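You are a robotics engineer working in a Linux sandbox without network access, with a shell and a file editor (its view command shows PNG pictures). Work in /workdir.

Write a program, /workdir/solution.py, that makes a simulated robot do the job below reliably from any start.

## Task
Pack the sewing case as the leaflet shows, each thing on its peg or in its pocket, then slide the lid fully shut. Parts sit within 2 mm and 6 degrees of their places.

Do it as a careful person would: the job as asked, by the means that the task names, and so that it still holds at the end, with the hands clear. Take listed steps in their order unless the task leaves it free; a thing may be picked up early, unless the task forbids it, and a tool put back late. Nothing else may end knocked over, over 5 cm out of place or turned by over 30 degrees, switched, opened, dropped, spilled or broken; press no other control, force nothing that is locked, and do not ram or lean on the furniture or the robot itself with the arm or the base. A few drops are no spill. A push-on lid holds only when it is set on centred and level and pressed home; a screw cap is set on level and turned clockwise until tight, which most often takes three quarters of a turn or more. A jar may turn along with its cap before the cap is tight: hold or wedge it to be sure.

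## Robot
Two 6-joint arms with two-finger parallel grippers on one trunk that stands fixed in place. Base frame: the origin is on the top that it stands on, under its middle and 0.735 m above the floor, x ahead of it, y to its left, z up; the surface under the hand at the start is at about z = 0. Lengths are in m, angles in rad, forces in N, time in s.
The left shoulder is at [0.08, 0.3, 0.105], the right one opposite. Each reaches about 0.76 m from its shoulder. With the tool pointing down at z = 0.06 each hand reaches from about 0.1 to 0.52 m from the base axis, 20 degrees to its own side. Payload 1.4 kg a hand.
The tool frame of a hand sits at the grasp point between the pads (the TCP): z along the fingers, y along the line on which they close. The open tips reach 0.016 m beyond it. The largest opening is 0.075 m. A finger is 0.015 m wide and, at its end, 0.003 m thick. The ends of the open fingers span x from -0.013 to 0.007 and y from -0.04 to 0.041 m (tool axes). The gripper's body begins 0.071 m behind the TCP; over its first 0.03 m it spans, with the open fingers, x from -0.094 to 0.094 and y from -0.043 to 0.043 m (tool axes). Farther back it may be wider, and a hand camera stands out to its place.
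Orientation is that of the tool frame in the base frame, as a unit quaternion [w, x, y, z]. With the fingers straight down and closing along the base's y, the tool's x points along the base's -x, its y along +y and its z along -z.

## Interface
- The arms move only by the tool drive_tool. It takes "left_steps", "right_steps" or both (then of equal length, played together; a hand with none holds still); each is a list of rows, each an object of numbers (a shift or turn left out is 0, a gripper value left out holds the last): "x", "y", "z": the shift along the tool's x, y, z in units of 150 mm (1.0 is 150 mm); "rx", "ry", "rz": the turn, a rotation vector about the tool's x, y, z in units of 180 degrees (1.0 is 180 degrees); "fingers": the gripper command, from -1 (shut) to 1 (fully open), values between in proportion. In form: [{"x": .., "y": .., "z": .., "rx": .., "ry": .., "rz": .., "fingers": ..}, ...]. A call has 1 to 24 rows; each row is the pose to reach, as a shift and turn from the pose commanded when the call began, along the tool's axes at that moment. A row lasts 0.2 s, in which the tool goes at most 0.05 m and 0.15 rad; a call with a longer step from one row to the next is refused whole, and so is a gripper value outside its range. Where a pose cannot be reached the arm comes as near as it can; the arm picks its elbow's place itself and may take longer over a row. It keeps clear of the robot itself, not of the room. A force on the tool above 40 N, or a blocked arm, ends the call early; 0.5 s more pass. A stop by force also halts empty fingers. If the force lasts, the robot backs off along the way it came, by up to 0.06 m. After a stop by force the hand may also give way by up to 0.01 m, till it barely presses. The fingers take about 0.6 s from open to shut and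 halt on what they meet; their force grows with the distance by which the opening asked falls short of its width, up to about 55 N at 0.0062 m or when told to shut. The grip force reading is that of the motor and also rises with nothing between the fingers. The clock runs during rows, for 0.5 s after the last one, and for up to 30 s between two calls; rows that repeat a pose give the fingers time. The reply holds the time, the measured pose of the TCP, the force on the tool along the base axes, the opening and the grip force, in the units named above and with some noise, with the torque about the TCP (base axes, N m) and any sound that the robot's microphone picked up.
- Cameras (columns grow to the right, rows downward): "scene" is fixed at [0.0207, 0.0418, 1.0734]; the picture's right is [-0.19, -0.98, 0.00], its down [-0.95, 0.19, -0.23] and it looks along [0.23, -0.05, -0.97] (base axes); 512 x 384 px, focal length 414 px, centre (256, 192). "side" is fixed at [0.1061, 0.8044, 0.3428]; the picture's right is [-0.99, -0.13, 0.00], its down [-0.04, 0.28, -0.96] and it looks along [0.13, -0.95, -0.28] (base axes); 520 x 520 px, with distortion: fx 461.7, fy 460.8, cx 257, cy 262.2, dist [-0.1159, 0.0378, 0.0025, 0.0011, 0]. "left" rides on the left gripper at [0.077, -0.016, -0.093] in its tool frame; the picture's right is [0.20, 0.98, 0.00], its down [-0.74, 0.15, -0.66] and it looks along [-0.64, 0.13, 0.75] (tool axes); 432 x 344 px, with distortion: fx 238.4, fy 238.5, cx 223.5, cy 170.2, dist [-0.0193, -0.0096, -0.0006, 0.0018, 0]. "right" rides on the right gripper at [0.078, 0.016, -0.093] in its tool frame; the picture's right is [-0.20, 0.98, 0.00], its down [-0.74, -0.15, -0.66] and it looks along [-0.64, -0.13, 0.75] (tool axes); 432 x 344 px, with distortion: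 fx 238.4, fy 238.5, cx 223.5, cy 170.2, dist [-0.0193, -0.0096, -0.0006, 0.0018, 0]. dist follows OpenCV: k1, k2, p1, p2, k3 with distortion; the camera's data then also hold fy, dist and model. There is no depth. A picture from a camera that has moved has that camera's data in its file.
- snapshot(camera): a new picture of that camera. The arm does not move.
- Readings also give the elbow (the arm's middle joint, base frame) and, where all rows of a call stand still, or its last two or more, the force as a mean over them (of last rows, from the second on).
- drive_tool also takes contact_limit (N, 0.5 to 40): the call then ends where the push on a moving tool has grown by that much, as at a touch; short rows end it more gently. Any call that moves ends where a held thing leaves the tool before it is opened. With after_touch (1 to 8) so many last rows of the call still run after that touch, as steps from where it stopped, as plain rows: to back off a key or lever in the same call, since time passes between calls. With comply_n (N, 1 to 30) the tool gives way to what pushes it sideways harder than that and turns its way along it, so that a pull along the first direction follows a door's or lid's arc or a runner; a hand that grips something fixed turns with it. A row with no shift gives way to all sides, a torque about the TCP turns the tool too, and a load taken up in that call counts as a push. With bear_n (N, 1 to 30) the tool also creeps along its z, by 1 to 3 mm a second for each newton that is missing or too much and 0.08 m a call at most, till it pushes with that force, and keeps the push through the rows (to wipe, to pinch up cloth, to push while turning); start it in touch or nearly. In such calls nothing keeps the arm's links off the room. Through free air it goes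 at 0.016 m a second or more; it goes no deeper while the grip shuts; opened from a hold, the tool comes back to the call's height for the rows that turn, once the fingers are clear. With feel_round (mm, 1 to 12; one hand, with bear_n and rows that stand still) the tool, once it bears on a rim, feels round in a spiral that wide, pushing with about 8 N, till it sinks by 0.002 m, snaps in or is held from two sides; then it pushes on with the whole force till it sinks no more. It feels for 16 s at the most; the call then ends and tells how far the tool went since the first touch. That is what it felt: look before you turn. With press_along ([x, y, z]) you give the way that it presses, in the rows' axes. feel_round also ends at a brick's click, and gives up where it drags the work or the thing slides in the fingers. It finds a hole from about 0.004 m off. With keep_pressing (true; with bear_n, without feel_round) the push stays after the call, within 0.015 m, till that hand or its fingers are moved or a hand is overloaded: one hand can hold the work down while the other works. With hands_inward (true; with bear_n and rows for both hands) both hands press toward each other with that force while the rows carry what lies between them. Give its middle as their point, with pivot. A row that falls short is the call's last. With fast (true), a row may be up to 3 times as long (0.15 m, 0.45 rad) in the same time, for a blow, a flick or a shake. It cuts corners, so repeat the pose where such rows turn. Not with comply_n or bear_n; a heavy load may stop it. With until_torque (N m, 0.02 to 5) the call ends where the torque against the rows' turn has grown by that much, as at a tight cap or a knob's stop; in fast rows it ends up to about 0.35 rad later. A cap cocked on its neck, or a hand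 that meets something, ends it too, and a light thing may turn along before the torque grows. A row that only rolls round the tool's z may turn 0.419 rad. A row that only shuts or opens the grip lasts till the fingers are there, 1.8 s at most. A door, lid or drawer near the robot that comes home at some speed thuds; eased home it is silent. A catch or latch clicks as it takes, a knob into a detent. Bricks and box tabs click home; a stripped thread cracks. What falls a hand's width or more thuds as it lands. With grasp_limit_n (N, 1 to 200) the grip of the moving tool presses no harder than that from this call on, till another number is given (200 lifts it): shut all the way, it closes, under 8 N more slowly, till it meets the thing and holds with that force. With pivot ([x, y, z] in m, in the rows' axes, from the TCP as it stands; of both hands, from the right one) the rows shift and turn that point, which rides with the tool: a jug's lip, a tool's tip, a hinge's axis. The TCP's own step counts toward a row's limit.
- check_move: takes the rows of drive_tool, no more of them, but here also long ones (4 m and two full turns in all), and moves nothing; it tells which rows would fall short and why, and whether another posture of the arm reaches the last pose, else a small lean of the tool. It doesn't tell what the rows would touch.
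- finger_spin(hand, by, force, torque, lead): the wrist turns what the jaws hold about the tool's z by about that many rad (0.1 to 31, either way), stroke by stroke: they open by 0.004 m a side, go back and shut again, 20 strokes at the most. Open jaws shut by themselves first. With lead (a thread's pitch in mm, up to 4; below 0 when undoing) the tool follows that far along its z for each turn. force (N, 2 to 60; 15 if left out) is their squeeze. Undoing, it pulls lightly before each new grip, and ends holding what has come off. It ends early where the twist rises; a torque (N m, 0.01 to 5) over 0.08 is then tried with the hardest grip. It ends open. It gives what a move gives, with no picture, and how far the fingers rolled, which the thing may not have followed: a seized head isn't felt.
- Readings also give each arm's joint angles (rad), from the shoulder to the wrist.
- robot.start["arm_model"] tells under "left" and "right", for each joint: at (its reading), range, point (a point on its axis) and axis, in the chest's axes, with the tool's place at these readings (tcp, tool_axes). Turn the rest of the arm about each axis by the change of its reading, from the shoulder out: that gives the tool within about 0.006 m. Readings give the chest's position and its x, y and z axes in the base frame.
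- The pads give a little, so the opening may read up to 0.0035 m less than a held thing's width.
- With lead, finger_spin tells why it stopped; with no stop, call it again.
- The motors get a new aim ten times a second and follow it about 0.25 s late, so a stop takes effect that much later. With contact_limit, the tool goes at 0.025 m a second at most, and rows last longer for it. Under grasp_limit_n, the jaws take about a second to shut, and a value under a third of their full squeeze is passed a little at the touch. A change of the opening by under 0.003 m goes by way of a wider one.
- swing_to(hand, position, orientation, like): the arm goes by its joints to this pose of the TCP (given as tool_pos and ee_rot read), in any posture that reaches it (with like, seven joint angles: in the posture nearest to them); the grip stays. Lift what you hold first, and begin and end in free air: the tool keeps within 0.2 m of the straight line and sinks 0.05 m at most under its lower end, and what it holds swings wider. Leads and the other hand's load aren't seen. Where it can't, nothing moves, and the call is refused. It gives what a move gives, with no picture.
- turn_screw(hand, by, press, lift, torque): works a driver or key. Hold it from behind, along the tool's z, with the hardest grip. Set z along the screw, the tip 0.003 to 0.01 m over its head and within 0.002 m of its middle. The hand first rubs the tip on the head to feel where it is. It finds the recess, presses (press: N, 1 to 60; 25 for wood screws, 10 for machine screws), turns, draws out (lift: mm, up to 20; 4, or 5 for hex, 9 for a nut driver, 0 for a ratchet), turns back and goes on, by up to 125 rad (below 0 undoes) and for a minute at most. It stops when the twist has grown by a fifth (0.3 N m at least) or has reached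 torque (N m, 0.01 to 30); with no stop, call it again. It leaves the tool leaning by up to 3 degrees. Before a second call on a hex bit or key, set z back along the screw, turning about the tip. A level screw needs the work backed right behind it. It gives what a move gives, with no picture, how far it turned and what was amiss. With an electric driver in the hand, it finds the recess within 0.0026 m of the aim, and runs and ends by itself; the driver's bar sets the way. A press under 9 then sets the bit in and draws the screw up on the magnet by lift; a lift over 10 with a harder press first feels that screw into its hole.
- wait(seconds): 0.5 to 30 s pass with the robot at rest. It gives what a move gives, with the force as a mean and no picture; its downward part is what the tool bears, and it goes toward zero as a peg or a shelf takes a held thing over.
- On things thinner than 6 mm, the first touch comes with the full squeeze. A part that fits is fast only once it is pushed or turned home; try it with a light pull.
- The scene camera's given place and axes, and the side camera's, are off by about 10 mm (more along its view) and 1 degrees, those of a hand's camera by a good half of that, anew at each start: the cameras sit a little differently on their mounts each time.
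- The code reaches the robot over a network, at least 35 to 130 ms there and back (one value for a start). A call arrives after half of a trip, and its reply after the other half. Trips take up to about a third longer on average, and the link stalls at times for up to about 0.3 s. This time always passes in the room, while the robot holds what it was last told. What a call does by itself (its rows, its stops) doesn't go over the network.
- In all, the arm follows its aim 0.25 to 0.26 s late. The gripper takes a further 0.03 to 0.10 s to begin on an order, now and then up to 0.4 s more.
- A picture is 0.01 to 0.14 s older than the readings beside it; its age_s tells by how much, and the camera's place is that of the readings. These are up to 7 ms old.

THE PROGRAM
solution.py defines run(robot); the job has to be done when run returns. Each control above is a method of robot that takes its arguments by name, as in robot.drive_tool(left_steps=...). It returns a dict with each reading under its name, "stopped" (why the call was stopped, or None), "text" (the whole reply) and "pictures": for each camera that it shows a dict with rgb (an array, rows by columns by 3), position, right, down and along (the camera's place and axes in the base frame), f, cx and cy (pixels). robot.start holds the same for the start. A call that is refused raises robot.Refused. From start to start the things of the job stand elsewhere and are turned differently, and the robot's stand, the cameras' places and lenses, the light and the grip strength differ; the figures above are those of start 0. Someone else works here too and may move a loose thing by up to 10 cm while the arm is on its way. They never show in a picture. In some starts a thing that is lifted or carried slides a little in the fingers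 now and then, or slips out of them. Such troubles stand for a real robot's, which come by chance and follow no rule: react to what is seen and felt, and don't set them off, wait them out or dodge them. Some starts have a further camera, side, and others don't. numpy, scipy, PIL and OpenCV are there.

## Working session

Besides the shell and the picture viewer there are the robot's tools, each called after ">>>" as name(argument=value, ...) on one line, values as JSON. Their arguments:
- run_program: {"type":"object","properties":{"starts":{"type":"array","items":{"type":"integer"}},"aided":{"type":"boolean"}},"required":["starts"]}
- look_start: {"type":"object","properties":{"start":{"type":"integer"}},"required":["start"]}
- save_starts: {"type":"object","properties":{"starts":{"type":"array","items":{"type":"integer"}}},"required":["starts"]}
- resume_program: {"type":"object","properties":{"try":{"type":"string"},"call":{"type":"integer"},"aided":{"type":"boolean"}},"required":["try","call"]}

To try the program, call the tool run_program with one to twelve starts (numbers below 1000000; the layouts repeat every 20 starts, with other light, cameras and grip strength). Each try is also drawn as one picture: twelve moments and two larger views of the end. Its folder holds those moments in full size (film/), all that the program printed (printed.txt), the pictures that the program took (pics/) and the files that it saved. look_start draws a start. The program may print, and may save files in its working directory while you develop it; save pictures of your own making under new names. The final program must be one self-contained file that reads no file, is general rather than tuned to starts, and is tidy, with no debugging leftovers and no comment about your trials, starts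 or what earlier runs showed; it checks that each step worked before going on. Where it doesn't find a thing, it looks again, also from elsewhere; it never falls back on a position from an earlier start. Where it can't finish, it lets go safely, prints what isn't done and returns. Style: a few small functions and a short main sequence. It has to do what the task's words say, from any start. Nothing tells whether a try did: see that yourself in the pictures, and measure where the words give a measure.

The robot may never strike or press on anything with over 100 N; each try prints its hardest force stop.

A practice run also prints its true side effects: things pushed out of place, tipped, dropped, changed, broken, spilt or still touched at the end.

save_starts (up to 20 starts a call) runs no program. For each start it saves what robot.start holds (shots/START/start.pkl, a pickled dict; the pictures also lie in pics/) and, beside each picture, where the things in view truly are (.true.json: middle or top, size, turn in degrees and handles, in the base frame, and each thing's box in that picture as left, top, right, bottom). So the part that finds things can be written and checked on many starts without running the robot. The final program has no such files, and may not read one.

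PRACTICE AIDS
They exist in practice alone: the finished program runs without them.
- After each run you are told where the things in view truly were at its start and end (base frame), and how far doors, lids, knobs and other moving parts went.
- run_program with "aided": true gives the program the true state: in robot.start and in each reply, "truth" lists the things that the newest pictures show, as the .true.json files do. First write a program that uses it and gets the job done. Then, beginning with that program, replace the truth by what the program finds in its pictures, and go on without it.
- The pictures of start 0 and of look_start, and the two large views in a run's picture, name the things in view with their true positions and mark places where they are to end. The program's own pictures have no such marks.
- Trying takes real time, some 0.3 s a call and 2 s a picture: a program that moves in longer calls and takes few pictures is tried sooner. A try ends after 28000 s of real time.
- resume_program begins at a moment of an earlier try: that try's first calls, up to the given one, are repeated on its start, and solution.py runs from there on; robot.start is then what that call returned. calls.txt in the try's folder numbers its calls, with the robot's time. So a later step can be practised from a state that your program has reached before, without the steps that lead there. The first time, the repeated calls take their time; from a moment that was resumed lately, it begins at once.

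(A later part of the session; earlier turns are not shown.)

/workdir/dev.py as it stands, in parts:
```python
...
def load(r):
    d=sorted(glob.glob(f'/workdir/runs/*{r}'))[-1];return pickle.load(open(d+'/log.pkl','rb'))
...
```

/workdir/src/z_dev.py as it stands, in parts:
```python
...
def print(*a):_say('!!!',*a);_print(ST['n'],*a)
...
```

```bash
cd /workdir && cat src/a_geo.py src/b_models.py; cat drop.py; cat mk.sh; cat ed.py
```

```text
"""Pack the sewing case in the leaflet's order and slide its lid shut.

The scene camera only says roughly where things are.  All fine work goes by the hand cameras:
models of the fingers, the case and the parts are fitted to the edges in their pictures, so a
held part is measured against its place in one and the same picture.
"""
from collections import namedtuple
from dataclasses import dataclass, replace
from itertools import product
from operator import itemgetter

import cv2
import numpy as np
from numpy.linalg import inv, norm
from scipy.optimize import least_squares
from scipy.spatial import ConvexHull
from scipy.spatial.distance import cdist
from scipy.spatial.transform import Rotation

MM = 0.001
DEG = np.pi / 180
X, Y, Z = np.eye(3)
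first = itemgetter(0)


class Trouble(Exception):
    """A step did not work."""


class Lost(Exception):
    """The job cannot go on."""


# ---------------------------------------------------------------- poses

def mm(*values):
    return np.array(values) * MM


def rot(vector):
    return cv2.Rodrigues(np.asarray(vector, float))[0]


def rotvec(pose):
    return Rotation.from_matrix(pose[..., :3, :3]).as_rotvec()


def frame(position=(0, 0, 0), axes=np.eye(3)):
    pose = np.eye(4)
    pose[:3, :3], pose[:3, 3] = axes, position
    return pose


def turn(vector):
    return frame(axes=rot(vector))


def raised(pose, height):
    return frame(Z * height) @ pose


def apply(pose, points):
    return points @ pose[:3, :3].T + pose[:3, 3]


def unit(vectors):
    return vectors / (norm(vectors, axis=-1, keepdims=True) + 1e-12)


def between(a, b):
    """The shortest turn that takes direction a to direction b, as a rotation vector."""
    axis = np.cross(a, b)
    return unit(axis) * np.arctan2(norm(axis), a @ b)


def tilt(pose):
    return norm(between(pose[:3, 2], Z))


def apart(a, b):
    """The distance between two poses as seen from above."""
    return norm(a[..., :2, 3] - b[..., :2, 3], axis=-1)


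def alike(a, b):
    """Whether two tool poses are about the same grip."""
    return (apart(a, b) < 25 * MM) & (norm(a - b, axis=(-2, -1)) < 0.6)


def blend(a, b, share):
    step = inv(a) @ b
    return a @ frame(step[:3, 3] * share, rot(rotvec(step) * share))


def heading(vector):
    return np.arctan2(vector[..., 1], vector[..., 0])


def wrap(angle, period=2 * np.pi):
    return (angle + period / 2) % period - period / 2


def lattice(*axes):
    return np.stack(np.meshgrid(*axes, indexing="ij"), -1)


# ---------------------------------------------------------------- what things look like

# Palest and fullest colour as log(red / green) and log(blue / green), the tolerance on these,
# and the range of log brightness.
MATERIALS = {
    "finger": ((0, 0), (0.01, -0.01), 0.07, (2.5, 4.5)),
    "china": ((-0.03, 0.04), (0, -0.02), 0.07, (4.6, 6.0)),
    "mat": ((-0.20, -0.09), (-0.42, -0.13), 0.06, (3.3, 5.0)),
    "green": ((-0.24, -0.22), (-0.45, -0.36), 0.07, (3.4, 5.0)),
    "blue": ((-0.12, 0.28), (-0.38, 0.62), 0.14, (3.2, 5.0)),
    "band": ((-0.04, 0.15), (-0.38, 0.50), 0.07, (3.2, 5.1)),
    "red": ((0.48, 0), (1.25, -0.12), 0.13, (3.0, 5.0)),
    "yellow": ((0.08, -0.45), (0.22, -1.35), 0.09, (3.7, 5.6)),
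    "underside": ((0.08, -0.60), (0.22, -1.35), 0.09, (3.7, 5.6)),
    "cream": ((0, 0), (0.10, -0.45), 0.09, (4.0, 5.8)),
    "gold": ((0.08, -0.50), (0.36, -1.25), 0.16, (3.3, 5.5)),
    "wax": ((0.31, -0.52), (0.48, -1.15), 0.09, (3.6, 5.2)),
    "pine": ((0.11, -0.13), (0.24, -0.31), 0.08, (3.9, 5.5)),
    "lid": ((0.15, -0.22), (0.21, -0.29), 0.05, (4.35, 5.3)),
    "felt": ((0.06, -0.12), (0.11, -0.19), 0.05, (3.5, 5.2)),
    "walnut": ((0.23, -0.17), (0.40, -0.38), 0.06, (3.0, 4.8)),
    "varnish": ((0, 0.02), (0.36, -0.32), 0.06, (4.2, 5.7)),
    "hollow": ((0.17, -0.12), (0.34, -0.34), 0.09, (2.0, 4.1)),
}
NAMES = [None, *MATERIALS]


class Solid:
    """A convex piece of one material, its corners given in mm.

    Untraced ones only hide others; creased ones have edges even against their own material."""

    def __init__(self, material, corners, traced=True, creased=False):
        hull = ConvexHull(np.asarray(corners, float) * MM)
        self.material, self.corners, self.traced, self.creased = NAMES.index(material), hull.points, traced, creased
        self.planes = np.unique(hull.equations.round(6), axis=0).astype(np.float32)


def block(material, xs, ys, zs, traced=True):
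    return Solid(material, list(product(xs, ys, zs)), traced)


def lathe(material, profile, at=(0, 0)):
    """A turned piece about z; the profile lists (radius, height)."""
    ring = 1.003 * np.exp(2j * np.pi * np.arange(32) / 32)
    return Solid(material, [(at[0] + r * p.real, at[1] + r * p.imag, z) for r, z in profile for p in ring])


def octagon(material, profile):
    """An eight-sided piece along x; the profile lists (half width, x)."""
    ring = np.exp(2j * np.pi * (np.arange(8) + 0.5) / 8) / np.cos(np.pi / 8)
    return Solid(material, [(x, r * p.real, r * p.imag) for r, x in profile for p in ring])


def bevelled(material, half, bevel):
    return Solid(material, [signs * (np.array(half) - bevel + bevel * axis)
                            for signs in product((1, -1), repeat=3) for axis in np.eye(3)])


def reel(colour):
    return [lathe("pine", [(14.5, -15), (15, -14.5), (15, -11.5)]), lathe(colour, [(14.55, -11.5), (14.55, 12.6)]),
            lathe("pine", [(15, 12.6), (15, 14.5), (14.5, 15)]), lathe(colour, [(11.95, 15), (11.95, 15.1)]),
            lathe("pine", [(5, 15.1), (5, 15.12)])]


def tape():
    return [lathe("underside", [(8, -11.1), (8, -11)]), lathe("yellow", [(20.7, -11), (22, -9.7), (22, -1.1)]),
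            lathe("cream", [(22, -1.1), (22, 0.9)]), lathe("yellow", [(22, 0.9), (22, 9.3), (20.7, 10.6)]),
            lathe("china", [(7.95, 10.6), (7.95, 11.1)])]


def needle_case():
    facet = lattice((-41.2, 41.2), (-3.27, 3.27), (7.9, 7.92)).reshape(-1, 3)
    solids = [octagon("gold", [(7.93, -3.1), (7.93, 3.1)])]
    for side in (1, -1):
        solids += [octagon("green", [(7.9, side * 3.1), (7.9, side * 41.2), (7.1, side * 42)]),
                   Solid("green", facet @ rot(X * side * 45 * DEG), creased=True)]
    return solids


def wall(xs, ys, zs):
    """Dark wood with a top that may glare."""
    return [block("walnut", xs, ys, zs), block("varnish", xs, ys, (zs[1], zs[1] + 0.02))]


def open_case():
    solids = [block("felt", (-107, 107), (-74.8, 74.8), (13.79, 13.8)),
              lathe("hollow", [(26.35, 13.8), (26.35, 13.82)], (62, 22)),
              lathe("hollow", [(22.35, 13.8), (22.35, 13.82)], (-64, -28)),
              block("hollow", (-22.4, 22.4), (-14.35, 2.35), (13.8, 13.82)),
              block("hollow", (-6.5, 78.5), (-54.35, -37.65), (13.8, 13.82)),
              lathe("pine", [(7.3, 13.8), (6.25, 26.6), (4.2, 30)], (20, 40)),
              *wall((-115, -107.02), (-83, 83), (0, 58)), *wall((107.02, 115), (-83, 83), (0, 46.8))]
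    for colour, at in (("red", (-72, 36)), ("blue", (-22, 36))):
        solids += [lathe(colour, [(17.25, 13.8), (17.25, 14.3)], at),
                   lathe("pine", [(3.1, 14), (3.1, 32), (2, 34)], at)]
    for side in (1, -1):
        solids += [block("walnut", (-115, 115), (side * 74.82, side * 83), (0, 46.8)),
                   block("walnut", (-115, 115), (side * 79, side * 83), (46.8, 52.6)),
                   *wall((-115, 85), (side * 74.82, side * 83), (52.6, 58))]
    return solids


# A finger's cross sections in the tool frame: z, the span in x, and in y outward from the pad.
FINGER = np.array([(14.4, -5, 7.15, 0, 2.9), (-11.7, -27.7, 6.9, 0.85, 7.8), (-50, -63.3, 7.05, 3.57, 23.6)])


def gripper(opening):
    pad = opening / MM / 2
    solids = [block("finger", (-60, 8), (pad - 38, pad + 20), (-60, -90), False),
              block("finger", (-80, 7), (-48, 48), (-68, -100), False)]
    for side in (1, -1):
        tip, middle, root = ([(x, side * (pad + y), z) for x in (x0, x1) for y in (y0, y1)]
                             for z, x0, x1, y0, y1 in FINGER)
        solids += [Solid("finger", tip + middle), Solid("finger", middle + root),
                   block("finger", (-60, 7.5), (side * (pad + 3), side * (pad + 24)), (-49, -68), False)]
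    return solids


@dataclass(eq=False)
class Thing:
    """Lengths are in mm.  The origin is a part's middle, the lid's knob, or the case's foot."""
    name: str
    solids: list
    size: tuple             # of the piece that the fingers take
    mark: tuple             # the material looked for first, where it is on the thing, and how wide
    rests: tuple            # ways to lie: the turn from upright and the headings to try, in degrees
    is_round: bool = False
    seat: tuple = None      # where its origin belongs in the case
    stroke: float = 8       # how far it goes down between meeting its peg or pocket and sitting
    faintness: float = 1    # its scores are multiplied by this
    pinch: tuple = (0, 0, 0)    # where the fingers take it

    @property
    def half(self):
        return mm(*self.size) / 2

    @property
    def corners(self):
        return np.vstack([solid.corners for solid in self.solids])


UPRIGHT, ON_SIDE, ON_END, INVERTED = 0 * X, 90 * X, 90 * Y, 180 * X
ANY_WAY_UP = ((UPRIGHT, [0]), (ON_SIDE, range(0, 360, 30)), (INVERTED, [0]))
HALF_TURN = range(0, 180, 15)
CASE = Thing("case", open_case(), (230, 8.2, 0), ("blue", (-22, 36, 14), 30), ((UPRIGHT, range(0, 360, 10)),),
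             pinch=(10, 79, 47), faintness=1.1)
LID = Thing("lid", [block("lid", (-111, 111), (-78.6, 78.6), (-15, -10.1)),
                    lathe("walnut", [(10.2, -10.1), (10.2, 8.5), (8.7, 10.1)])],
            (20, 20, 30), ("lid", (0, 0, -10), 150), ((UPRIGHT, HALF_TURN),), True, (4, 0, 61.8),
            pinch=(0, 0, 1), faintness=0.8)
PARTS = [
    Thing("red reel", reel("red"), (30, 30, 30), ("red", (0, 0, 0), 28), ANY_WAY_UP,
          True, (-72, 36, 29.3), stroke=20, pinch=(0, 0, 6)),
    Thing("blue reel", reel("blue"), (30, 30, 30), ("blue", (0, 0, 0), 28), ANY_WAY_UP,
          True, (-22, 36, 29.3), stroke=20, pinch=(0, 0, 6)),
    Thing("thimble", [lathe("china", [(10.1, -12), (9.75, -7.6)]), lathe("band", [(9.78, -7.6), (9.5, -4)]),
                      lathe("china", [(9.52, -4), (8.4, 9.3), (6.4, 12)])],
          (20, 20, 24), ("band", (0, 0, -6), 10), ANY_WAY_UP,
          True, (20, 40, 25.8), stroke=16, pinch=(0, 0, 3), faintness=1.15),
    Thing("tape", tape(), (44, 44, 22), ("yellow", (0, 0, 0), 40), ANY_WAY_UP,
          True, (-64, -28, 17), pinch=(0, 0, 6)),
    Thing("pincushion", [lathe("pine", [(25.5, -16.5), (26, -16), (26, 1), (25.3, 1.65)]),
                         lathe("red", [(23.3, 1.65), (23.6, 5.65), (20.6, 10.65), (11, 16)])],
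          (52, 52, 33), ("red", (0, 0, 10), 42), ANY_WAY_UP, True, (62, 22, 23.5)),
    Thing("wax", [bevelled("wax", (22, 8, 14), 1.2)], (44, 16, 28), ("wax", (0, 0, 0), 24),
          ((UPRIGHT, HALF_TURN), (ON_SIDE, HALF_TURN), (ON_END, HALF_TURN)), False, (0, -6, 20), pinch=(0, 0, 5)),
    Thing("needle case", needle_case(), (84, 16, 16), ("gold", (0, 0, 4), 8), ((UPRIGHT, range(0, 180, 10)),),
          False, (36, -46, 16), stroke=6, pinch=(0, 0, 5.5), faintness=1.35),
]

# dev only: let parts fall on purpose to exercise the recovery
MAXPICS=220;_play=Arm.play;DROPPED=set()
def _dplay(a,poses,opening=None,**k):
    if 'rng' not in ST:ST['rng']=np.random.default_rng(int(np.asarray(a.robot.start['pictures']['scene']['rgb']).sum()))
    rng=ST['rng']
    if a.load in PARTS and a.load not in DROPPED and opening is None and len(poses)>9:
        DROPPED.add(a.load)
        if rng.random()<.6:
            n=int(rng.integers(3,min(len(poses),16)));_play(a,poses[:n]+[poses[n-1]]);_say('DROP',a.load.name,_p(a.pose))
            _play(a,(poses[n-1:]+poses[-1:]*3)[:3],a.opening+.005);a.grip(0,20)
            raise Trouble('dropped '+a.load.name)
    return _play(a,poses,opening,**k)
Arm.play=_dplay
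cd /workdir; cat src/[a-i]_*.py > clean.py; if [ "$1" = final ]; then cp clean.py solution.py; else cat clean.py src/z_dev.py $1 > solution.py; fi; python3 -c "import ast;ast.parse(open('solution.py').read())"; wc -l clean.py; python3 lint.py
def sub(f,*pairs):
    import glob
    p=glob.glob(f'/workdir/src/{f}*.py')[0];s=open(p).read()
    for a,b in zip(pairs[::2],pairs[1::2]):
        assert s.count(a)==1,(s.count(a),a);s=s.replace(a,b)
    open(p,'w').write(s)
def redef(f,name,text):
    "replace a def (top level or method) by text"
    import glob,ast
    p=glob.glob(f'/workdir/src/{f}*.py')[0];s=open(p).read();L=s.split('\n')
    n=[x for x in ast.walk(ast.parse(s)) if isinstance(x,ast.FunctionDef) and x.name==name];assert len(n)==1,name
    L[n[0].lineno-1:n[0].end_lineno]=text.strip('\n').split('\n');open(p,'w').write('\n'.join(L))
```

```bash
cd /workdir && cat src/c_fit.py src/d_find.py; cat src/z_dev.py
```

```text
# ---------------------------------------------------------------- fitting models to pictures

def colour_code(rgb):
    """Log brightness and two log colour ratios, which shade hardly changes."""
    r, g, b = np.moveaxis(np.log(np.maximum(rgb, 0) + 6.0), -1, 0)
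    return np.stack([(r + g + b) / 3, r - g, b - g], -1)


def likeness(code, material):
    """How much colours look like a material, from 0 to 1."""
    pale, full, tolerance, brightness = MATERIALS[NAMES[material]]
    span, offset = np.subtract(full, pale), code[..., 1:] - pale
    offset = offset - np.clip(offset @ span / (span @ span), 0, 1)[..., None] * span
    shade = code[..., 0] - np.clip(code[..., 0], *brightness)
    return 1 / (1 + ((offset ** 2).sum(-1) / tolerance ** 2 + (shade / 0.25) ** 2) / 3) ** 2


def white_balance(picture):
    """Gains that make the bright, nearly grey parts of a picture grey."""
    code = colour_code(cv2.blur(np.asarray(picture["rgb"], np.float32), (3, 3))).reshape(-1, 3)
    grey = code[norm(code[:, 1:] - [0.05, -0.07], axis=1) < 0.2]
    _, red, blue = np.median(grey[grey[:, 0] >= np.median(grey[:, 0])], axis=0)
    return np.exp([-red, 0, -blue])


def in_front(corners, near=0.012):
    """The corners of that part of a convex solid which lies in front of the camera."""
    front = corners[:, 2] > near
    if front.all() or len(corners) > 16:
        return corners[front]
    a, b = corners[front][:, None], corners[~front][None]
    cuts = a + (b - a) * (a[..., 2:] - near) / (a[..., 2:] - b[..., 2:])
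    return np.vstack([corners[front], cuts.reshape(-1, 3)])


def materials_of(solids):
    return np.array([solid.material if solid else 0 for solid in solids.ravel()], int).reshape(solids.shape)


def consensus(slopes, drift, reach, offsets, strengths):
    """The change of pose, in units of its slack, that lays most model edges on edges of the picture."""
    steps = np.random.default_rng(0).normal(size=(1 + (reach > 5) * 4 * reach, 6))
    steps *= np.linspace(0, 1, len(steps))[:, None] * np.minimum(1, 0.6 * reach / (steps @ slopes.T).std(1))[:, None]
    slopes, offsets, strengths = np.float32(slopes), np.float32(offsets.T[:, None]), np.float32(strengths.T[:, None])
    squares = (slopes[:, :, None] * slopes[:, None]).reshape(-1, 36)
    for tolerance in np.float32(np.geomspace(min(reach / 3, 5), max(0.9, reach / 10), 7)):
        misses = offsets - np.float32(steps) @ slopes.T
        votes = strengths / (1 + (misses / tolerance) ** 2) ** 2
        votes *= votes == votes.max(0)
        merit = votes.sum((0, 2)) - ((drift + steps) ** 2).sum(1)
        stiffness = (votes.sum(0) @ squares).reshape(-1, 6, 6) + np.eye(6)
        steps += np.linalg.solve(stiffness, ((votes * misses).sum(0) @ slopes - drift - steps)[..., None])[..., 0]
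    return max(0, merit.max() / len(slopes)), steps[merit.argmax()]


class View:
    """A picture freed of lens distortion and colour cast.  A body is a pair (solids, pose)."""

    def __init__(self, picture, gains, pose=None, blockers=()):
        self.focal = np.array([picture["f"], picture.get("fy", picture["f"])])
        self.centre = np.array([picture["cx"], picture["cy"]]) - 0.5
        self.rgb = np.asarray(picture["rgb"], np.float32) * np.float32(gains)
        self.size = np.array(self.rgb.shape[1::-1])
        self.lens = np.diag([*self.focal, 1.0])
        self.lens[:2, 2] = self.centre
        if picture.get("dist") is not None:
            maps = cv2.initUndistortRectifyMap(self.lens, np.asarray(picture["dist"], float), None, self.lens,
                                               self.rgb.shape[1::-1], cv2.CV_32FC1)
            self.rgb = cv2.remap(self.rgb, *maps, cv2.INTER_CUBIC, borderMode=cv2.BORDER_REPLICATE)
        if pose is None:
            axes = np.array([picture["right"], picture["down"], picture["along"]]).T
            pose = frame(picture["position"], rot(rotvec(axes)))
        self.pose, self.back, self.blockers = pose, inv(pose), list(blockers)
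        self.code, self.maps = colour_code(cv2.GaussianBlur(self.rgb, (0, 0), 0.6)), {}

    def flatten(self, local):
        return local[..., :2] / np.maximum(local[..., 2:], MM) * self.focal + self.centre

    def project(self, points):
        return self.flatten(apply(self.back, points))

    def rays(self, pixels):
        return np.concatenate([(pixels - self.centre) / self.focal, np.ones_like(pixels[..., :1])], -1)

    def shows(self, pixels, border=3):
        return ((pixels >= border) & (pixels <= self.size - 1 - border)).all(-1)

    def sample(self, pixels, material=None):
        """The colours at an array of pixels, or their likeness to a material."""
        if material and material not in self.maps:
            self.maps[material] = likeness(self.code, material).astype(np.float32)
        return cv2.remap(self.maps.get(material, self.rgb), pixels.astype(np.float32), None,
                         cv2.INTER_LINEAR, borderMode=cv2.BORDER_REPLICATE)

    def cast(self, bodies, pixels):
        """The solid that each pixel should show (or None), and its depth."""
        rays = self.rays(pixels).astype(np.float32)
        depth, seen = np.full(len(rays), np.inf), np.full(len(rays), None)
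        for solids, pose in [*bodies, *self.blockers]:
            local = self.back @ pose
            back = inv(local).astype(np.float32)
            for solid in solids:
                corners = self.flatten(in_front(apply(local, solid.corners)))
                low, high = corners.min(0, initial=np.inf), corners.max(0, initial=-np.inf)
                near = np.flatnonzero(((pixels >= low) & (pixels <= high)).all(1))
                if len(near):
                    slope = rays[near] @ (solid.planes[:, :3] @ back[:3, :3]).T + np.float32(1e-12)
                    cross = -(solid.planes @ back[:, 3]) / slope
                    enter = np.where(slope < 0, cross, 0).max(1)
                    hit = (enter < np.where(slope > 0, cross, np.inf).min(1)) & (enter < depth[near])
                    depth[near[hit]], seen[near[hit]] = enter[hit], solid
        return seen, depth

    def match(self, solids, pose, shifts, others=()):
        """Shift a body to where its colours suit the picture best; returns a score and the pose."""
        corners = in_front(apply(self.back @ pose, np.vstack([solid.corners for solid in solids])))
        box = np.clip(self.flatten(corners), 0, self.size - 1)
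        if len(box) < 3 or np.ptp(box, axis=0).min() < 2:
            return 0.0, pose
        margin = 0.2 * np.ptp(box, axis=0).min() + 1
        pixels = lattice(*np.linspace(box.min(0) - margin, box.max(0) + margin, 30).T).reshape(-1, 2)
        pixels = pixels[self.shows(pixels, 0)]
        seen, depth = self.cast([(solids, pose), *others], pixels)
        own, around = np.array([solid in solids and solid.traced for solid in seen]), np.isinf(depth)
        if own.sum() < 20:
            return 0.0, pose
        depth[around] = depth[own][cdist(pixels[around], pixels[own]).argmin(1)]
        points = np.float32(self.rays(pixels) * depth[:, None]) + np.float32(shifts @ self.pose[:3, :3])[:, None]
        moved = cv2.perspectiveTransform(points, np.c_[self.lens, np.zeros(3)])
        labels = materials_of(seen) * own
        scores, weights = [], []
        for material, count in zip(*np.unique(labels[own], return_counts=True)):
            like = self.sample(moved, material)
            outside = like @ around / max(around.sum(), count)
            scores.append(like @ (labels == material) / count - 0.7 * outside)
            weights.append(count ** 0.3 * (1.05 - outside.mean()))
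        scores = np.average(scores, axis=0, weights=weights)
        return scores.max(), frame(shifts[scores.argmax()]) @ pose

    def outline(self, solid, pose, spacing):
        """Points along a solid's silhouette, with the outward normals in the picture."""
        corners = in_front(apply(self.back @ pose, solid.corners))
        if len(corners) < 3:
            return np.zeros((0, 3)), np.zeros((0, 2))
        order = cv2.convexHull(self.flatten(corners).astype(np.float32), returnPoints=False)[:, 0]
        ring = corners[np.r_[order, order[0]]]
        steps = np.diff(self.flatten(ring), axis=0)
        run = np.r_[0, np.cumsum(norm(steps, axis=1))]
        marks = np.arange(spacing / 2, run[-1], spacing)
        side = np.searchsorted(run, marks) - 1
        share = ((marks - run[side]) / np.diff(run)[side])[:, None]
        a, b = (1 - share) / ring[side, 2:], share / ring[side + 1, 2:]
        points = (a * ring[side] + b * ring[side + 1]) / (a + b)
        keep = self.shows(self.flatten(points))
        return apply(self.pose, points[keep]), unit(steps[side[keep]][:, ::-1] * [1, -1])

    def edges(self, solids, pose, others=(), spacing=2.5):
        """A body's visible edges: points in its frame, normals, materials within and beyond."""
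        traced = [solid for solid in solids if solid.traced]
        lines = [self.outline(solid, pose, spacing) for solid in traced]
        owner = np.repeat(np.array(traced), [len(points) for points, _ in lines])
        points, normals = (np.concatenate(column) for column in zip(*lines))
        probes = self.project(points) + np.array([-1.6, -0.3, 0.5, 1.6])[:, None, None] * normals
        seen = self.cast([(solids, pose), *others], probes.reshape(-1, 2))[0].reshape(4, -1)
        deep, within, beyond, far = materials_of(seen)
        keep = (within != beyond) | np.array([solid.creased for solid in owner], bool)
        keep &= (seen[1] == owner) & (deep == within) & (beyond == far)
        beyond = beyond * np.array([solid in solids for solid in seen[2]], bool)
        return apply(inv(pose), points[keep]), normals[keep], within[keep], beyond[keep]

    def steps_across(self, pixels, normals, within, beyond, reach):
        """The three likeliest edges on a line across each expected one: offsets and strengths."""
        line = pixels[:, None] + np.arange(-reach - 2, reach + 3)[:, None] * normals[:, None]
        along = (normals[:, ::-1] * [1, -1])[:, None]
        rgb = sum(self.sample(line + k * along) for k in range(-2, 3)) / 5
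        change = rgb[:, 3:-1] - rgb[:, 1:-3]
        slope = norm(change - 0.5 * change.mean(-1, keepdims=True), axis=-1)
        strength = np.tanh(slope / ((rgb[:, 4:] + rgb[:, :-4]).mean(-1) / 2 + 15) / 0.08) ** 2
        code = colour_code(rgb)
        for material in set(within) | set(beyond) - {0}:
            rows = within == material
            like = likeness(code[rows], material)
            strength[rows] *= (0.5 + 0.5 * like[:, :-4]) * (1 - 0.5 * like[:, 4:])
            rows = beyond == material
            strength[rows] *= 0.6 + 0.4 * likeness(code[rows, 4:], material)
        left, mid, right = slope[:, :-2], slope[:, 1:-1], slope[:, 2:]
        strength = strength[:, 1:-1] * ((mid >= left) & (mid > right))
        offsets = np.clip((right - left) / (2 * (2 * mid - left - right) + 1e-6), -0.5, 0.5)
        best = np.argsort(-strength, axis=1)[:, :3]
        return np.take_along_axis(offsets, best, 1) + best - (reach - 1), np.take_along_axis(strength, best, 1)

    def fit(self, solids, guess, slack, others=(), axes=np.eye(3)):
        """Draw a body onto the picture's edges; returns a score and the pose.

        The slack tells how far off the guess may be, in mm along and degrees about the axes."""
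        pose, score = guess, 0.0
        spring = np.kron(np.eye(2), axes.T) / (np.repeat([MM, DEG], 3) * slack)[:, None]
        for reach in (26, 16, 8, 5, 3) if slack[0] >= 10 else (12, 8, 5, 3):
            points, normals, within, beyond = self.edges(solids, pose, others)
            if len(points) < 12:
                return 0.0, guess
            local = apply(self.back @ pose, points)
            pull = normals * self.focal / local[:, 2:]
            pull = np.c_[pull, -(pull * local[:, :2]).sum(1) / local[:, 2]] @ self.back[:3, :3]
            slopes = np.c_[pull, np.cross(points @ pose[:3, :3].T, pull)] @ inv(spring)
            drift = spring @ np.r_[pose[:3, 3] - guess[:3, 3], rotvec(pose @ inv(guess))]
            score, step = consensus(slopes, drift, reach,
                                    *self.steps_across(self.flatten(local), normals, within, beyond, reach))
            step = inv(spring) @ step
            pose = frame(pose[:3, 3] + step[:3], rot(step[3:]) @ pose[:3, :3])
        return score, pose


# ---------------------------------------------------------------- finding things

CELL = 2 * MM
TABLE = lattice(np.arange(0.04, 0.62, CELL), np.arange(-0.56, 0.56, CELL), [0.0])[:, :, 0]
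MAT_TOP = 6 * MM
# Scores: beyond doubt, enough anywhere, enough where expected, and enough where expected and mostly hidden.
SURE, FOUND, TRACKED, GLIMPSED = 0.52, 0.43, 0.40, 0.30


def square(radius, count, axes=(X, Y)):
    steps = np.linspace(-radius, radius, count)
    return lattice(steps, steps).reshape(-1, 2) @ np.array(axes)


def from_above(view, material, height):
    """A material's likeness over the table's cells at some height."""
    pixels = view.project(TABLE + Z * height)
    return view.sample(pixels, NAMES.index(material)) * view.shows(pixels, 0)


def patches(view, mark, height, region, count):
    """The places in a region of the table that look most like a thing's mark."""
    material, _, width = mark
    plan, size = from_above(view, material, height), int(width * MM / CELL) | 1
    contrast = (cv2.blur(plan, (size, size)) - 0.8 * cv2.blur(plan, (2 * size + 7,) * 2)) * region
    for _ in range(count):
        cell = np.unravel_index(contrast.argmax(), contrast.shape)
        if contrast[cell] < 0.04:
            return
        yield TABLE[cell] + Z * height
        cv2.circle(contrast, (int(cell[1]), int(cell[0])), size + 10, 0, -1)


def resting(thing, tip, angle, floor):
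    """A thing's pose over the origin, tipped and turned by so many degrees."""
    axes = rot(Z * angle * DEG) @ rot(tip * DEG)
    return frame(Z * (floor + thing.half @ np.abs(axes[2])), axes)


def is_toppled(thing, pose):
    return len(thing.rests) > 1 and tilt(pose) > 50 * DEG


def candidates(view, thing, region, others=(), floor=4 * MM, mark=None):
    """Poses at which a thing's colours suit the picture, with their scores, the best first."""
    mark = mark or thing.mark
    shifts, found = square(max(8, 0.4 * mark[2]) * MM, 9), []
    for place in patches(view, mark, floor + thing.half[2] + mark[1][2] * MM, region, 3):
        for tip, angles in thing.rests:
            for angle in angles:
                pose = resting(thing, tip, angle, floor)
                pose[:2, 3] = (place - apply(pose, mm(*mark[1])))[:2]
                found.append(view.match(thing.solids, pose, shifts, others))
    return sorted(found, key=first, reverse=True)


def measure(view, thing, guess, shifts, slack, others=(), axes=np.eye(3)):
    """A thing's exact pose near a guess, with a score from its edges and its colours."""
    pose = view.match(thing.solids, guess, shifts, others)[1]
    sharpness, pose = view.fit(thing.solids, pose, slack, others, axes)
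    colour = max(0, view.match(thing.solids, pose, square(0, 1), others)[0])
    return np.sqrt(sharpness * colour) * thing.faintness, pose


def refine(view, thing, guess, radius, others=()):
    """Measure a thing that rests on the table or in the case."""
    if thing in PARTS:
        return measure(view, thing, guess, square(radius, 13), (8, 8, 2.5, 7, 7, 20), others)
    return max([measure(view, thing, guess, shifts, (10, 10, 5, 3, 3, 5), others)
                for shifts in (square(0, 1), square(radius, 11))], key=first)


def squared(thing, hold):
    """A pose in the tool frame as the closing pads leave it: centred between them and square to them."""
    across = hold[1, :3] * [1, 1, 0] if thing.is_round and abs(hold[1, 2]) < 0.8 else np.round(hold[1, :3] * 0.7)
    return frame(hold[:3, 3] * [1, 0, 1], rot(between(hold[:3, :3] @ across, Y)) @ hold[:3, :3])


def refine_held(view, thing, tool, hold, others):
    """Measure a thing in the fingers, where it may have slid or swung; gives its pose in the tool frame."""
    found = []
    for swing in np.array([0, 12, -12, 25, -25, 45, -45]) * DEG:
        guess = tool @ frame(PINCH, rot(Y * swing)) @ frame(-PINCH) @ squared(thing, hold)
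        shifts = square((12 if swing else 3) * MM, 13, tool[:3, [0, 2]].T)
        slack = (4, 0.7, 4, 1.5, 5, 10 if thing is LID else 1.5)
        score, pose = measure(view, thing, guess, shifts, slack, others, tool[:3, :3])
        found.append((score * (1 - 0.25 * abs(swing)), pose))
        if found[0][0] > SURE:
            break
    score, pose = max(found, key=first)
    return score, inv(tool) @ pose


def visible_share(view, thing, pose, others):
    points = lattice(*np.linspace(thing.corners.min(0), thing.corners.max(0), 7)[1:-1].T).reshape(-1, 3)
    pixels = view.project(apply(pose, points))
    seen, depth = view.cast([(thing.solids, pose), *others], pixels)
    own = np.array([solid in thing.solids for solid in seen]) | (depth > apply(view.back @ pose, points)[:, 2])
    return np.mean(own & view.shows(pixels))


def ranked(view, thing, found, others):
    """Scored poses, the best first; toppled and partly hidden ones count less."""
    def weight(pose):
        share = visible_share(view, thing, pose, others) / (0.8 if thing in PARTS else 0.4)
        return min(share, 1) * (share > 0.6) * (0.85 if is_toppled(thing, pose) else 1)

    return sorted([(score * weight(pose), pose) for score, pose in found if score > 0.15], key=first, reverse=True)


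def search(view, thing, region, others=(), floor=4 * MM):
    """The best pose for a thing anywhere in a region of the table, with its score."""
    found = candidates(view, thing, region, others, floor)
    poses = [pose for score, pose in ranked(view, thing, found, others) if score]
    poses = sum(([pose for pose in poses if round(pose[2, 2]) == up][:3 + (up == 0)] for up in (1, 0, -1)), [])
    found = [refine(view, thing, pose, 0.06 * thing.size[0] * MM, others) for pose in poses]
    return max(ranked(view, thing, found, others), key=first, default=(0.0, None))


def search_grooves(view, case, others):
    """The best pose for a lid that lies in the case's grooves or leans on their open end, with its score."""
    shut = case @ frame(mm(*LID.seat))
    shifts = np.outer(np.linspace(-0.09, 0.1, 39), case[:3, 0])
    lying = view.match(LID.solids, shut @ frame(X * 0.09), shifts, others)[1]
    found = [measure(view, LID, guess, square(0, 1), (10, 1, 1, 0.5, 1, 0.5), others, case[:3, :3])
             for guess in (shut, lying)]
    return max(*found, refine(view, LID, shut @ frame(mm(215, 0, -23), rot(Y * 12 * DEG)), 20 * MM, others), key=first)


def mat_bounds(view):
    """The near right and far left corners of the cutting mat."""
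    green = from_above(view, "mat", MAT_TOP) > 0.6
    rows, columns = np.flatnonzero(green.sum(1) > 40), np.flatnonzero(green.sum(0) > 15)
    if not len(rows) or not len(columns):
        raise Trouble("the mat is not in sight")
    return TABLE[rows[0], columns[0], :2], TABLE[rows[-1], columns[-1], :2]


def camera_mount(picture, gains, tool, opening):
    """Where a hand's camera truly sits in the tool frame, told from the fingers in its picture."""
    view, fingers, slack = View(picture, gains), gripper(opening), (8, 8, 8, 0.3, 0.3, 0.3)
    fits = [view.fit(fingers, frame(shift) @ tool, slack) for shift in square(10 * MM, 5, view.back[:2, :3])]
    pose = max(fits, key=first)[1]
    return inv(view.fit(fingers, frame(pose[:3, 3], tool[:3, :3]), slack)[1]) @ view.pose


# ================================================================ DEV OVERLAY
import pickle,time,traceback,sys
np.set_printoptions(precision=1,suppress=True,linewidth=200)
LOG=[];ST={'n':0,'bench':None,'truth':{},'moves':[]}
def _p(T):return '-' if T is None else '%s h%.0f t%.1f'%(T[:3,3]*1000,heading(T[:3,0])/DEG,min(tilt(T),np.pi-tilt(T))/DEG)
OUT=open('trace.txt','w');_print=print
def _say(*a):_print('%3d'%ST['n'],*a,file=OUT,flush=True)
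def print(*a):_say('!!!',*a);_print(ST['n'],*a)
def _state():
    b=ST['bench']
    return b and dict(poses={t.name:p.copy() for t,p in b.poses.items()},mat=b.mat,err=b.scene_error,gains=b.gains,busy=[a.name for a in b.busy],packed=[t.name for t in b.packed],sightings=[(int(c is b.arms[1].chain),r,s) for c,r,s in b.sightings],arms={a.name:dict(load=a.load and a.load.name,hold=a.hold,source=a.source,error=a.chain.error.copy(),mount=(0,a.mount),gains=a.gains,pose=a.pose,opening=a.opening) for a in b.arms})
class _Robot:
    def __init__(s,r):s.r=r;s.start=r.start;s.Refused=r.Refused
    def __getattr__(s,n):
        def f(**k):
            if LOG and 'after' not in LOG[-1]:LOG[-1]['after']=_state()
            if ST['bench'] and n!='check_move':ST.setdefault('states',{})[ST['n']]=_state()
            if len(LOG)>MAXPICS:raise SystemError('too many pictures')
            ST['n']+=1;x=getattr(s.r,n)(**k)
            if n=='snapshot':
                ST['truth'].update({t['name']:t for t in x.get('truth',[])})
                LOG.append(dict(n=ST['n'],cam=k['camera'],pic=x['pictures'][k['camera']],before=_state(),truth=dict(ST['truth']),why=[f.name for f in traceback.extract_stack()[:-1] if f.name not in('g','run','look')][-3:]))
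                _say('pic',len(LOG)-1,k['camera'])
            elif n!='check_move':
                ST['moves'].append((ST['n'],n,k,{a:b for a,b in x.items() if a not in('pictures','truth')}))
                if x['stopped']:_say('STOPPED',x['stopped'])
                for a in x:
                    if 'sound' in a or 'heard' in a or 'micro' in a:_say('SOUND',x[a])
            return x
        return f
def _wrap(o,n,post=None,pre=None):
    f=o[n] if isinstance(o,dict) else getattr(o,n)
    def g(*a,**k):
        try:pre and pre(*a,**k)
        except Exception as e:_say('LOGERR',n,repr(e))
        r=f(*a,**k)
        try:post and post(r,*a,**k)
        except Exception as e:_say('LOGERR',n,repr(e))
        return r
    o.__setitem__(n,g) if isinstance(o,dict) else setattr(o,n,g)
G=globals();MAXPICS=130
def _m(r,v,t,*a,**k):ST['m0']=ST.get('m');ST['m']=r;ST['best']=max(ST.get('best',0),r[0])
_wrap(G,'measure',_m)
def _z(*a,**k):ST['best']=0
_wrap(Bench,'spot',lambda r,b,v,t,*a:(r or ST['best']>.3) and _say('  spot',t.name,r,'%.2f'%ST['best'],_p(b.poses.get(t))),_z)
_wrap(Bench,'track',lambda r,b,v,t,*a:ST['best'] and _say('  track',t.name,r,'%.2f'%ST['best'],_p(b.poses.get(t))),_z)
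_wrap(Bench,'locate',None,lambda b,t,*a:_say('locate',t.name))
_wrap(Bench,'calibrate',lambda r,b:_say('cal',*[a.chain.error/DEG for a in b.arms],_p(b.poses[CASE])))
_wrap(Bench,'survey',lambda r,b:_say('scene error',b.scene_error*1000,'mat',np.array(b.mat).ravel()*1000))
_wrap(Bench,'__init__',lambda r,b,x:ST.update(bench=b))
_wrap(G,'refine_held',lambda r,v,t,*a:_say('  held %.2f'%r[0],r[1][:3,3]*1000,'axis',np.arcsin(r[1][:2,2])/DEG))
_wrap(Bench,'cheapest',lambda r,b,o:_say(' no option of',len(o)) if not r else r.opening<.075 and _say(' grip',r.arm.name,_p(r.tool),'open %.0f cost %.1f'%(r.opening*1000,r.cost)))
_wrap(G,'take',lambda r,b,t,*a:_say(' took',t.name,'w %.1f'%(r.opening*1000),r.hold[:3,3]*1000,'axis',np.arcsin(r.hold[:2,2])/DEG))
_wrap(G,'choose_rest',lambda r,*a:_say(' rest',_p(r)))
_wrap(G,'looks_seated',lambda r,b,v,t:_say('  seated',t.name,r,'%.2f'%ST['m'][0],_p(inv(seats(t,b.poses[CASE])[0])@ST['m'][1])))
def _s0(*a):ST['s']=ST['n']
_wrap(Arm,'settle',lambda r,a,g,t:t<.0015 and _say('   settle',ST['n']-ST['s'],(a.pose-g)[:3,3]*1000),_s0)
def _w0(a,g,*x):ST['w']=g
_wrap(G,'lower_in',lambda r,*a:(_say(' lower_in',r),ST.pop('w')),_w0)
_wrap(Arm,'follow',lambda r,a,*x,**k:'w' in ST and _say('    at',(a.pose-ST['w'])[:3,3]*1000,'F',a.reply[a.name+'_ft_force']))
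MARKS={}
def _mark(b,t=LID):MARKS[t.name]=(ST['n'],_state());_say('=====',t.name,'cpu %.0f'%time.process_time())
_wrap(G,'persist',None,lambda b,s,t:_mark(b,t))
def _lid(r,b,a):
    if a.load is LID:
        E=inv(b.poses[CASE])@b.poses[LID];E=E@turn(Z*np.pi*(E[0,0]<0));_say('   LID',E[:3,3]*1000-LID.seat,rotvec(E)/DEG,'gap %.1f'%(lid_gap(b)*1000))
_wrap(G,'watch_load_and_case',_lid)
_wrap(Arm,'follow',lambda r,a,g,*x:'lid' in MARKS and len(g)>4 and _say('    miss',ST['bench'].poses[CASE][:3,:3].T@(a.pose-g[-1])[:3,3]*1000,ST['bench'].poses[CASE][:3,:3].T@rotvec(a.pose@inv(g[-1]))/DEG,'F',a.reply[a.name+'_ft_force']))
_wrap(G,'is_shut',lambda r,b:_say(' is_shut',r,'%.2f %.2f'%(ST['m0'][0],ST['m'][0]),(inv(ST['m0'][1])@ST['m'][1])[:3,3]*1000-LID.seat,'felt gap %.1f'%(lid_gap(b)*1000)))
_run=run
def run(robot):
    try:_run(_Robot(robot))
    except Exception:print(traceback.format_exc()[-300:])
    if LOG and 'after' not in LOG[-1]:LOG[-1]['after']=_state()
    _say('END pics',len(LOG),'cpu %.0f'%time.process_time())
    pickle.dump(dict(log=LOG,moves=ST['moves'],marks=MARKS,states=ST.get('states'),model={k:robot.start.get(k) for k in('arm_model','chest position')}),open('log.pkl','wb'))
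```

```bash
cd /workdir && ls -d tries/029* runs/029* 2>/dev/null; ls | head -80
```

```text
runs/029_start74
runs/029_start77
runs/029_start78
runs/029_start80
runs/029_start81
runs/029_start90
R1
R2
ba.py
ba_c.py
ba_f.py
ba_i.py
bm.pkl
bm.py
case.pkl
cb.py
clean.py
cv_.py
dev.py
drop.py
ed.py
fing.pkl
hb.py
hv.py
items.pkl
lb.py
lidlog.sh
lint.py
mc.py
mc2.py
mk.sh
mont.py
o1
o2
old
pb.py
pics
plan_test.py
prof
res.py
resume_part.py
runs
sb.py
seatb.py
sh2.py
shots
show.py
shutb.py
solution.py
sp.py
src
start0
t.py
t2.py
util.py
v
x1.py
```

```bash
cd /workdir && for s in 78 80; do echo == $s; grep -n -E "rest|!!!|DROP|took" runs/029_start$s/trace.txt | tail -30; done; python3 - <<'E'
import pickle
for s in (78,80):
    L=pickle.load(open(f'/workdir/runs/029_start{s}/log.pkl','rb'))
    for n,k,a,x in L['moves']:
        if 'out of reach' in x['text']:
            print(s,n,x['text'][:900]);break
E
```

```text
== 78
40: 38 DROP red reel [476.7 188.9 114.6] h131 t9.4
41: 40 !!! Trying again: dropped red reel
62: 61  took red reel w 28.9 [ 0.9  0.  13.6] axis [-20.4  -0. ]
91: 92  took blue reel w 29.3 [ 0.8  0.  13.9] axis [-9.4 -0. ]
92: 93 DROP blue reel [ 317.6 -291.6  110.9] h135 t9.5
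93: 95 !!! Trying again: dropped blue reel
107:111  took blue reel w 28.7 [ 2.6  0.  14.7] axis [-20.4  -0. ]
137:146  took thimble w 18.1 [ 1.   0.  12.7] axis [-9.9 -0. ]
138:147 DROP thimble [271.1  37.8 110.9] h-104 t9.1
139:149 !!! Trying again: dropped thimble
154:182 !!! Trying again: the fingers missed the thimble
169:215 !!! Trying again: the fingers missed the thimble
184:238  took thimble w 18.6 [ 5.  -0.  11.6] axis [53.3 -0. ]
187:240  rest [223.4 138.6  22. ] h-15 t44.0
188:242 !!! Trying again: the right arm stopped: out of reach
189:242  rest [223.4 138.6  22. ] h-15 t44.0
190:244 !!! Trying again: the right arm stopped: out of reach
191:244  rest [223.4 138.6  22. ] h-15 t44.0
192:246 !!! Trying again: the right arm stopped: out of reach
193:246  rest [223.4 138.6  22. ] h-15 t44.0
194:248 !!! Trying again: the right arm stopped: out of reach
195:248  rest [223.4 138.6  22. ] h-15 t44.0
196:250 !!! Trying again: the right arm stopped: out of reach
197:250  rest [223.4 138.6  22. ] h-15 t44.0
198:252 !!! Trying again: the right arm stopped: out of reach
199:252  rest [223.4 138.6  22. ] h-15 t44.0
200:254 !!! Trying again: the right arm stopped: out of reach
201:254 !!! Stopped because the thimble would not go into its place. Not in place: thimble, tape, pincushion, wax, needle case, lid.
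202:254  rest [223.4 138.6  22. ] h-15 t44.0
203:256 !!! The hands could not be cleared: the right arm stopped: out of reach
== 80
101:122  took blue reel w 29.0 [0.3 0.  9.6] axis [51.7  0. ]
104:124  rest [309.8 165.9  29.3] h-120 t44.0
111:143  took blue reel w 29.4 [ 1.6  0.  14.6] axis [-19.7  -0. ]
137:172  took thimble w 18.2 [ 0.3  0.  11.7] axis [-19.6   0. ]
166:204 !!! Trying again: the fingers missed the tape
181:228  took tape w 42.7 [-0.9  0.  13.3] axis [10.2 -0. ]
209:263  took pincushion w 51.1 [-0.6 -0.   9.4] axis [-9.7 -0. ]
210:264 DROP pincushion [374.4  16.2 103.6] h-91 t8.9
211:266 !!! Trying again: dropped pincushion
357:491  took pincushion w 50.8 [ 1.4 -0.  10.3] axis [30.1  0. ]
360:493  rest [264.4 190.1  37.7] h-135 t44.0
381:524 !!! Trying again: the fingers missed the pincushion
414:589  took pincushion w 51.1 [0.5 0.  9.2] axis [37.8  0. ]
417:591  rest [252.8 184.   37.6] h-0 t44.0
418:595 !!! Trying again: the right arm stopped: out of reach
419:595  rest [252.8 184.   37.6] h-0 t44.0
420:598 !!! Trying again: the right arm stopped: out of reach
421:598  rest [252.8 184.   37.6] h-0 t44.0
422:601 !!! Trying again: the right arm stopped: out of reach
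423:601  rest [252.8 184.   37.6] h-0 t44.0
424:604 !!! Trying again: the right arm stopped: out of reach
425:604  rest [252.8 184.   37.6] h-0 t44.0
426:607 !!! Trying again: the right arm stopped: out of reach
427:607  rest [252.8 184.   37.6] h-0 t44.0
428:610 !!! Trying again: the right arm stopped: out of reach
429:610  rest [252.8 184.   37.6] h-0 t44.0
430:613 !!! Trying again: the right arm stopped: out of reach
431:613 !!! Stopped because the pincushion would not go into its place. Not in place: pincushion, wax, needle case, lid.
432:613  rest [252.8 184.   37.6] h-0 t44.0
433:616 !!! The hands could not be cleared: the right arm stopped: out of reach
78 241 time_s: 365.7
left_tool_pos: [0.1741, 0.4062, 0.1158]
left_ee_rot: [0.137, -0.401, 0.905, 0.031]
left_ft_force: [-0.6, 0.2, 0.1]
left_wrist_torque: [-0.03, -0.01, 0.0]
left_grip_width: 0.0749
left_grasp_force: 0.0
left_joint angles: [-0.808, -0.553, 0.0, 2.248, 1.168, 1.524, 0.031]
left_elbow: [-0.022, 0.2139, 0.3299]
right_tool_pos: [0.2273, 0.1345, 0.1099]
right_ee_rot: [-0.049, 0.912, -0.228, 0.336]
right_ft_force: [0.3, -7.7, -0.4]
right_wrist_torque: [0.07, 0.04, 0.01]
right_grip_width: 0.0184
right_grasp_force: 15.7
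right_joint angles: [1.503, 0.834, 0.0, 0.962, 1.372, 2.264, -1.138]
right_elbow: [0.0749, -0.0849, 0.2819]
right hand out of reach, approached as far as the arm can: row 20 (row 20: the arm would meet the other arm; short by 0.005 m and 0.052 rad)
right joints allow a turn about the tool's z of: [0.698, -0.873]
chest position: [0.0001, 0.0001, 0.105]
chest axes: [[1.0,
80 594 time_s: 1098.4
left_tool_pos: [0.1715, 0.4032, 0.1179]
left_ee_rot: [0.13, -0.373, 0.917, 0.055]
left_ft_force: [0.6, 0.1, 0.8]
left_wrist_torque: [0.02, -0.01, 0.04]
left_grip_width: 0.0749
left_grasp_force: 0.0
left_joint angles: [-0.742, -0.572, 0.0, 2.248, 1.183, 1.583, 0.03]
left_elbow: [-0.031, 0.2171, 0.327]
right_tool_pos: [0.2698, 0.1724, 0.0613]
right_ee_rot: [0.026, 0.934, 0.01, 0.356]
right_ft_force: [1.8, -0.9, 1.9]
right_wrist_torque: [-0.01, 0.05, 0.01]
right_grip_width: 0.0511
right_grasp_force: 16.6
right_joint angles: [1.433, 0.906, 0.0, 1.058, 1.11, 2.299, -1.756]
right_elbow: [0.0911, -0.0748, 0.2681]
right hand out of reach, approached as far as the arm can: row 4 (row 4: the arm would meet the other arm; short by 0.005 m and 0.0 rad)
right joints allow a turn about the tool's z of: [0.0, -0.175]
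the right forearm leant on something, up to 9 N
chest position: [-0.000
```

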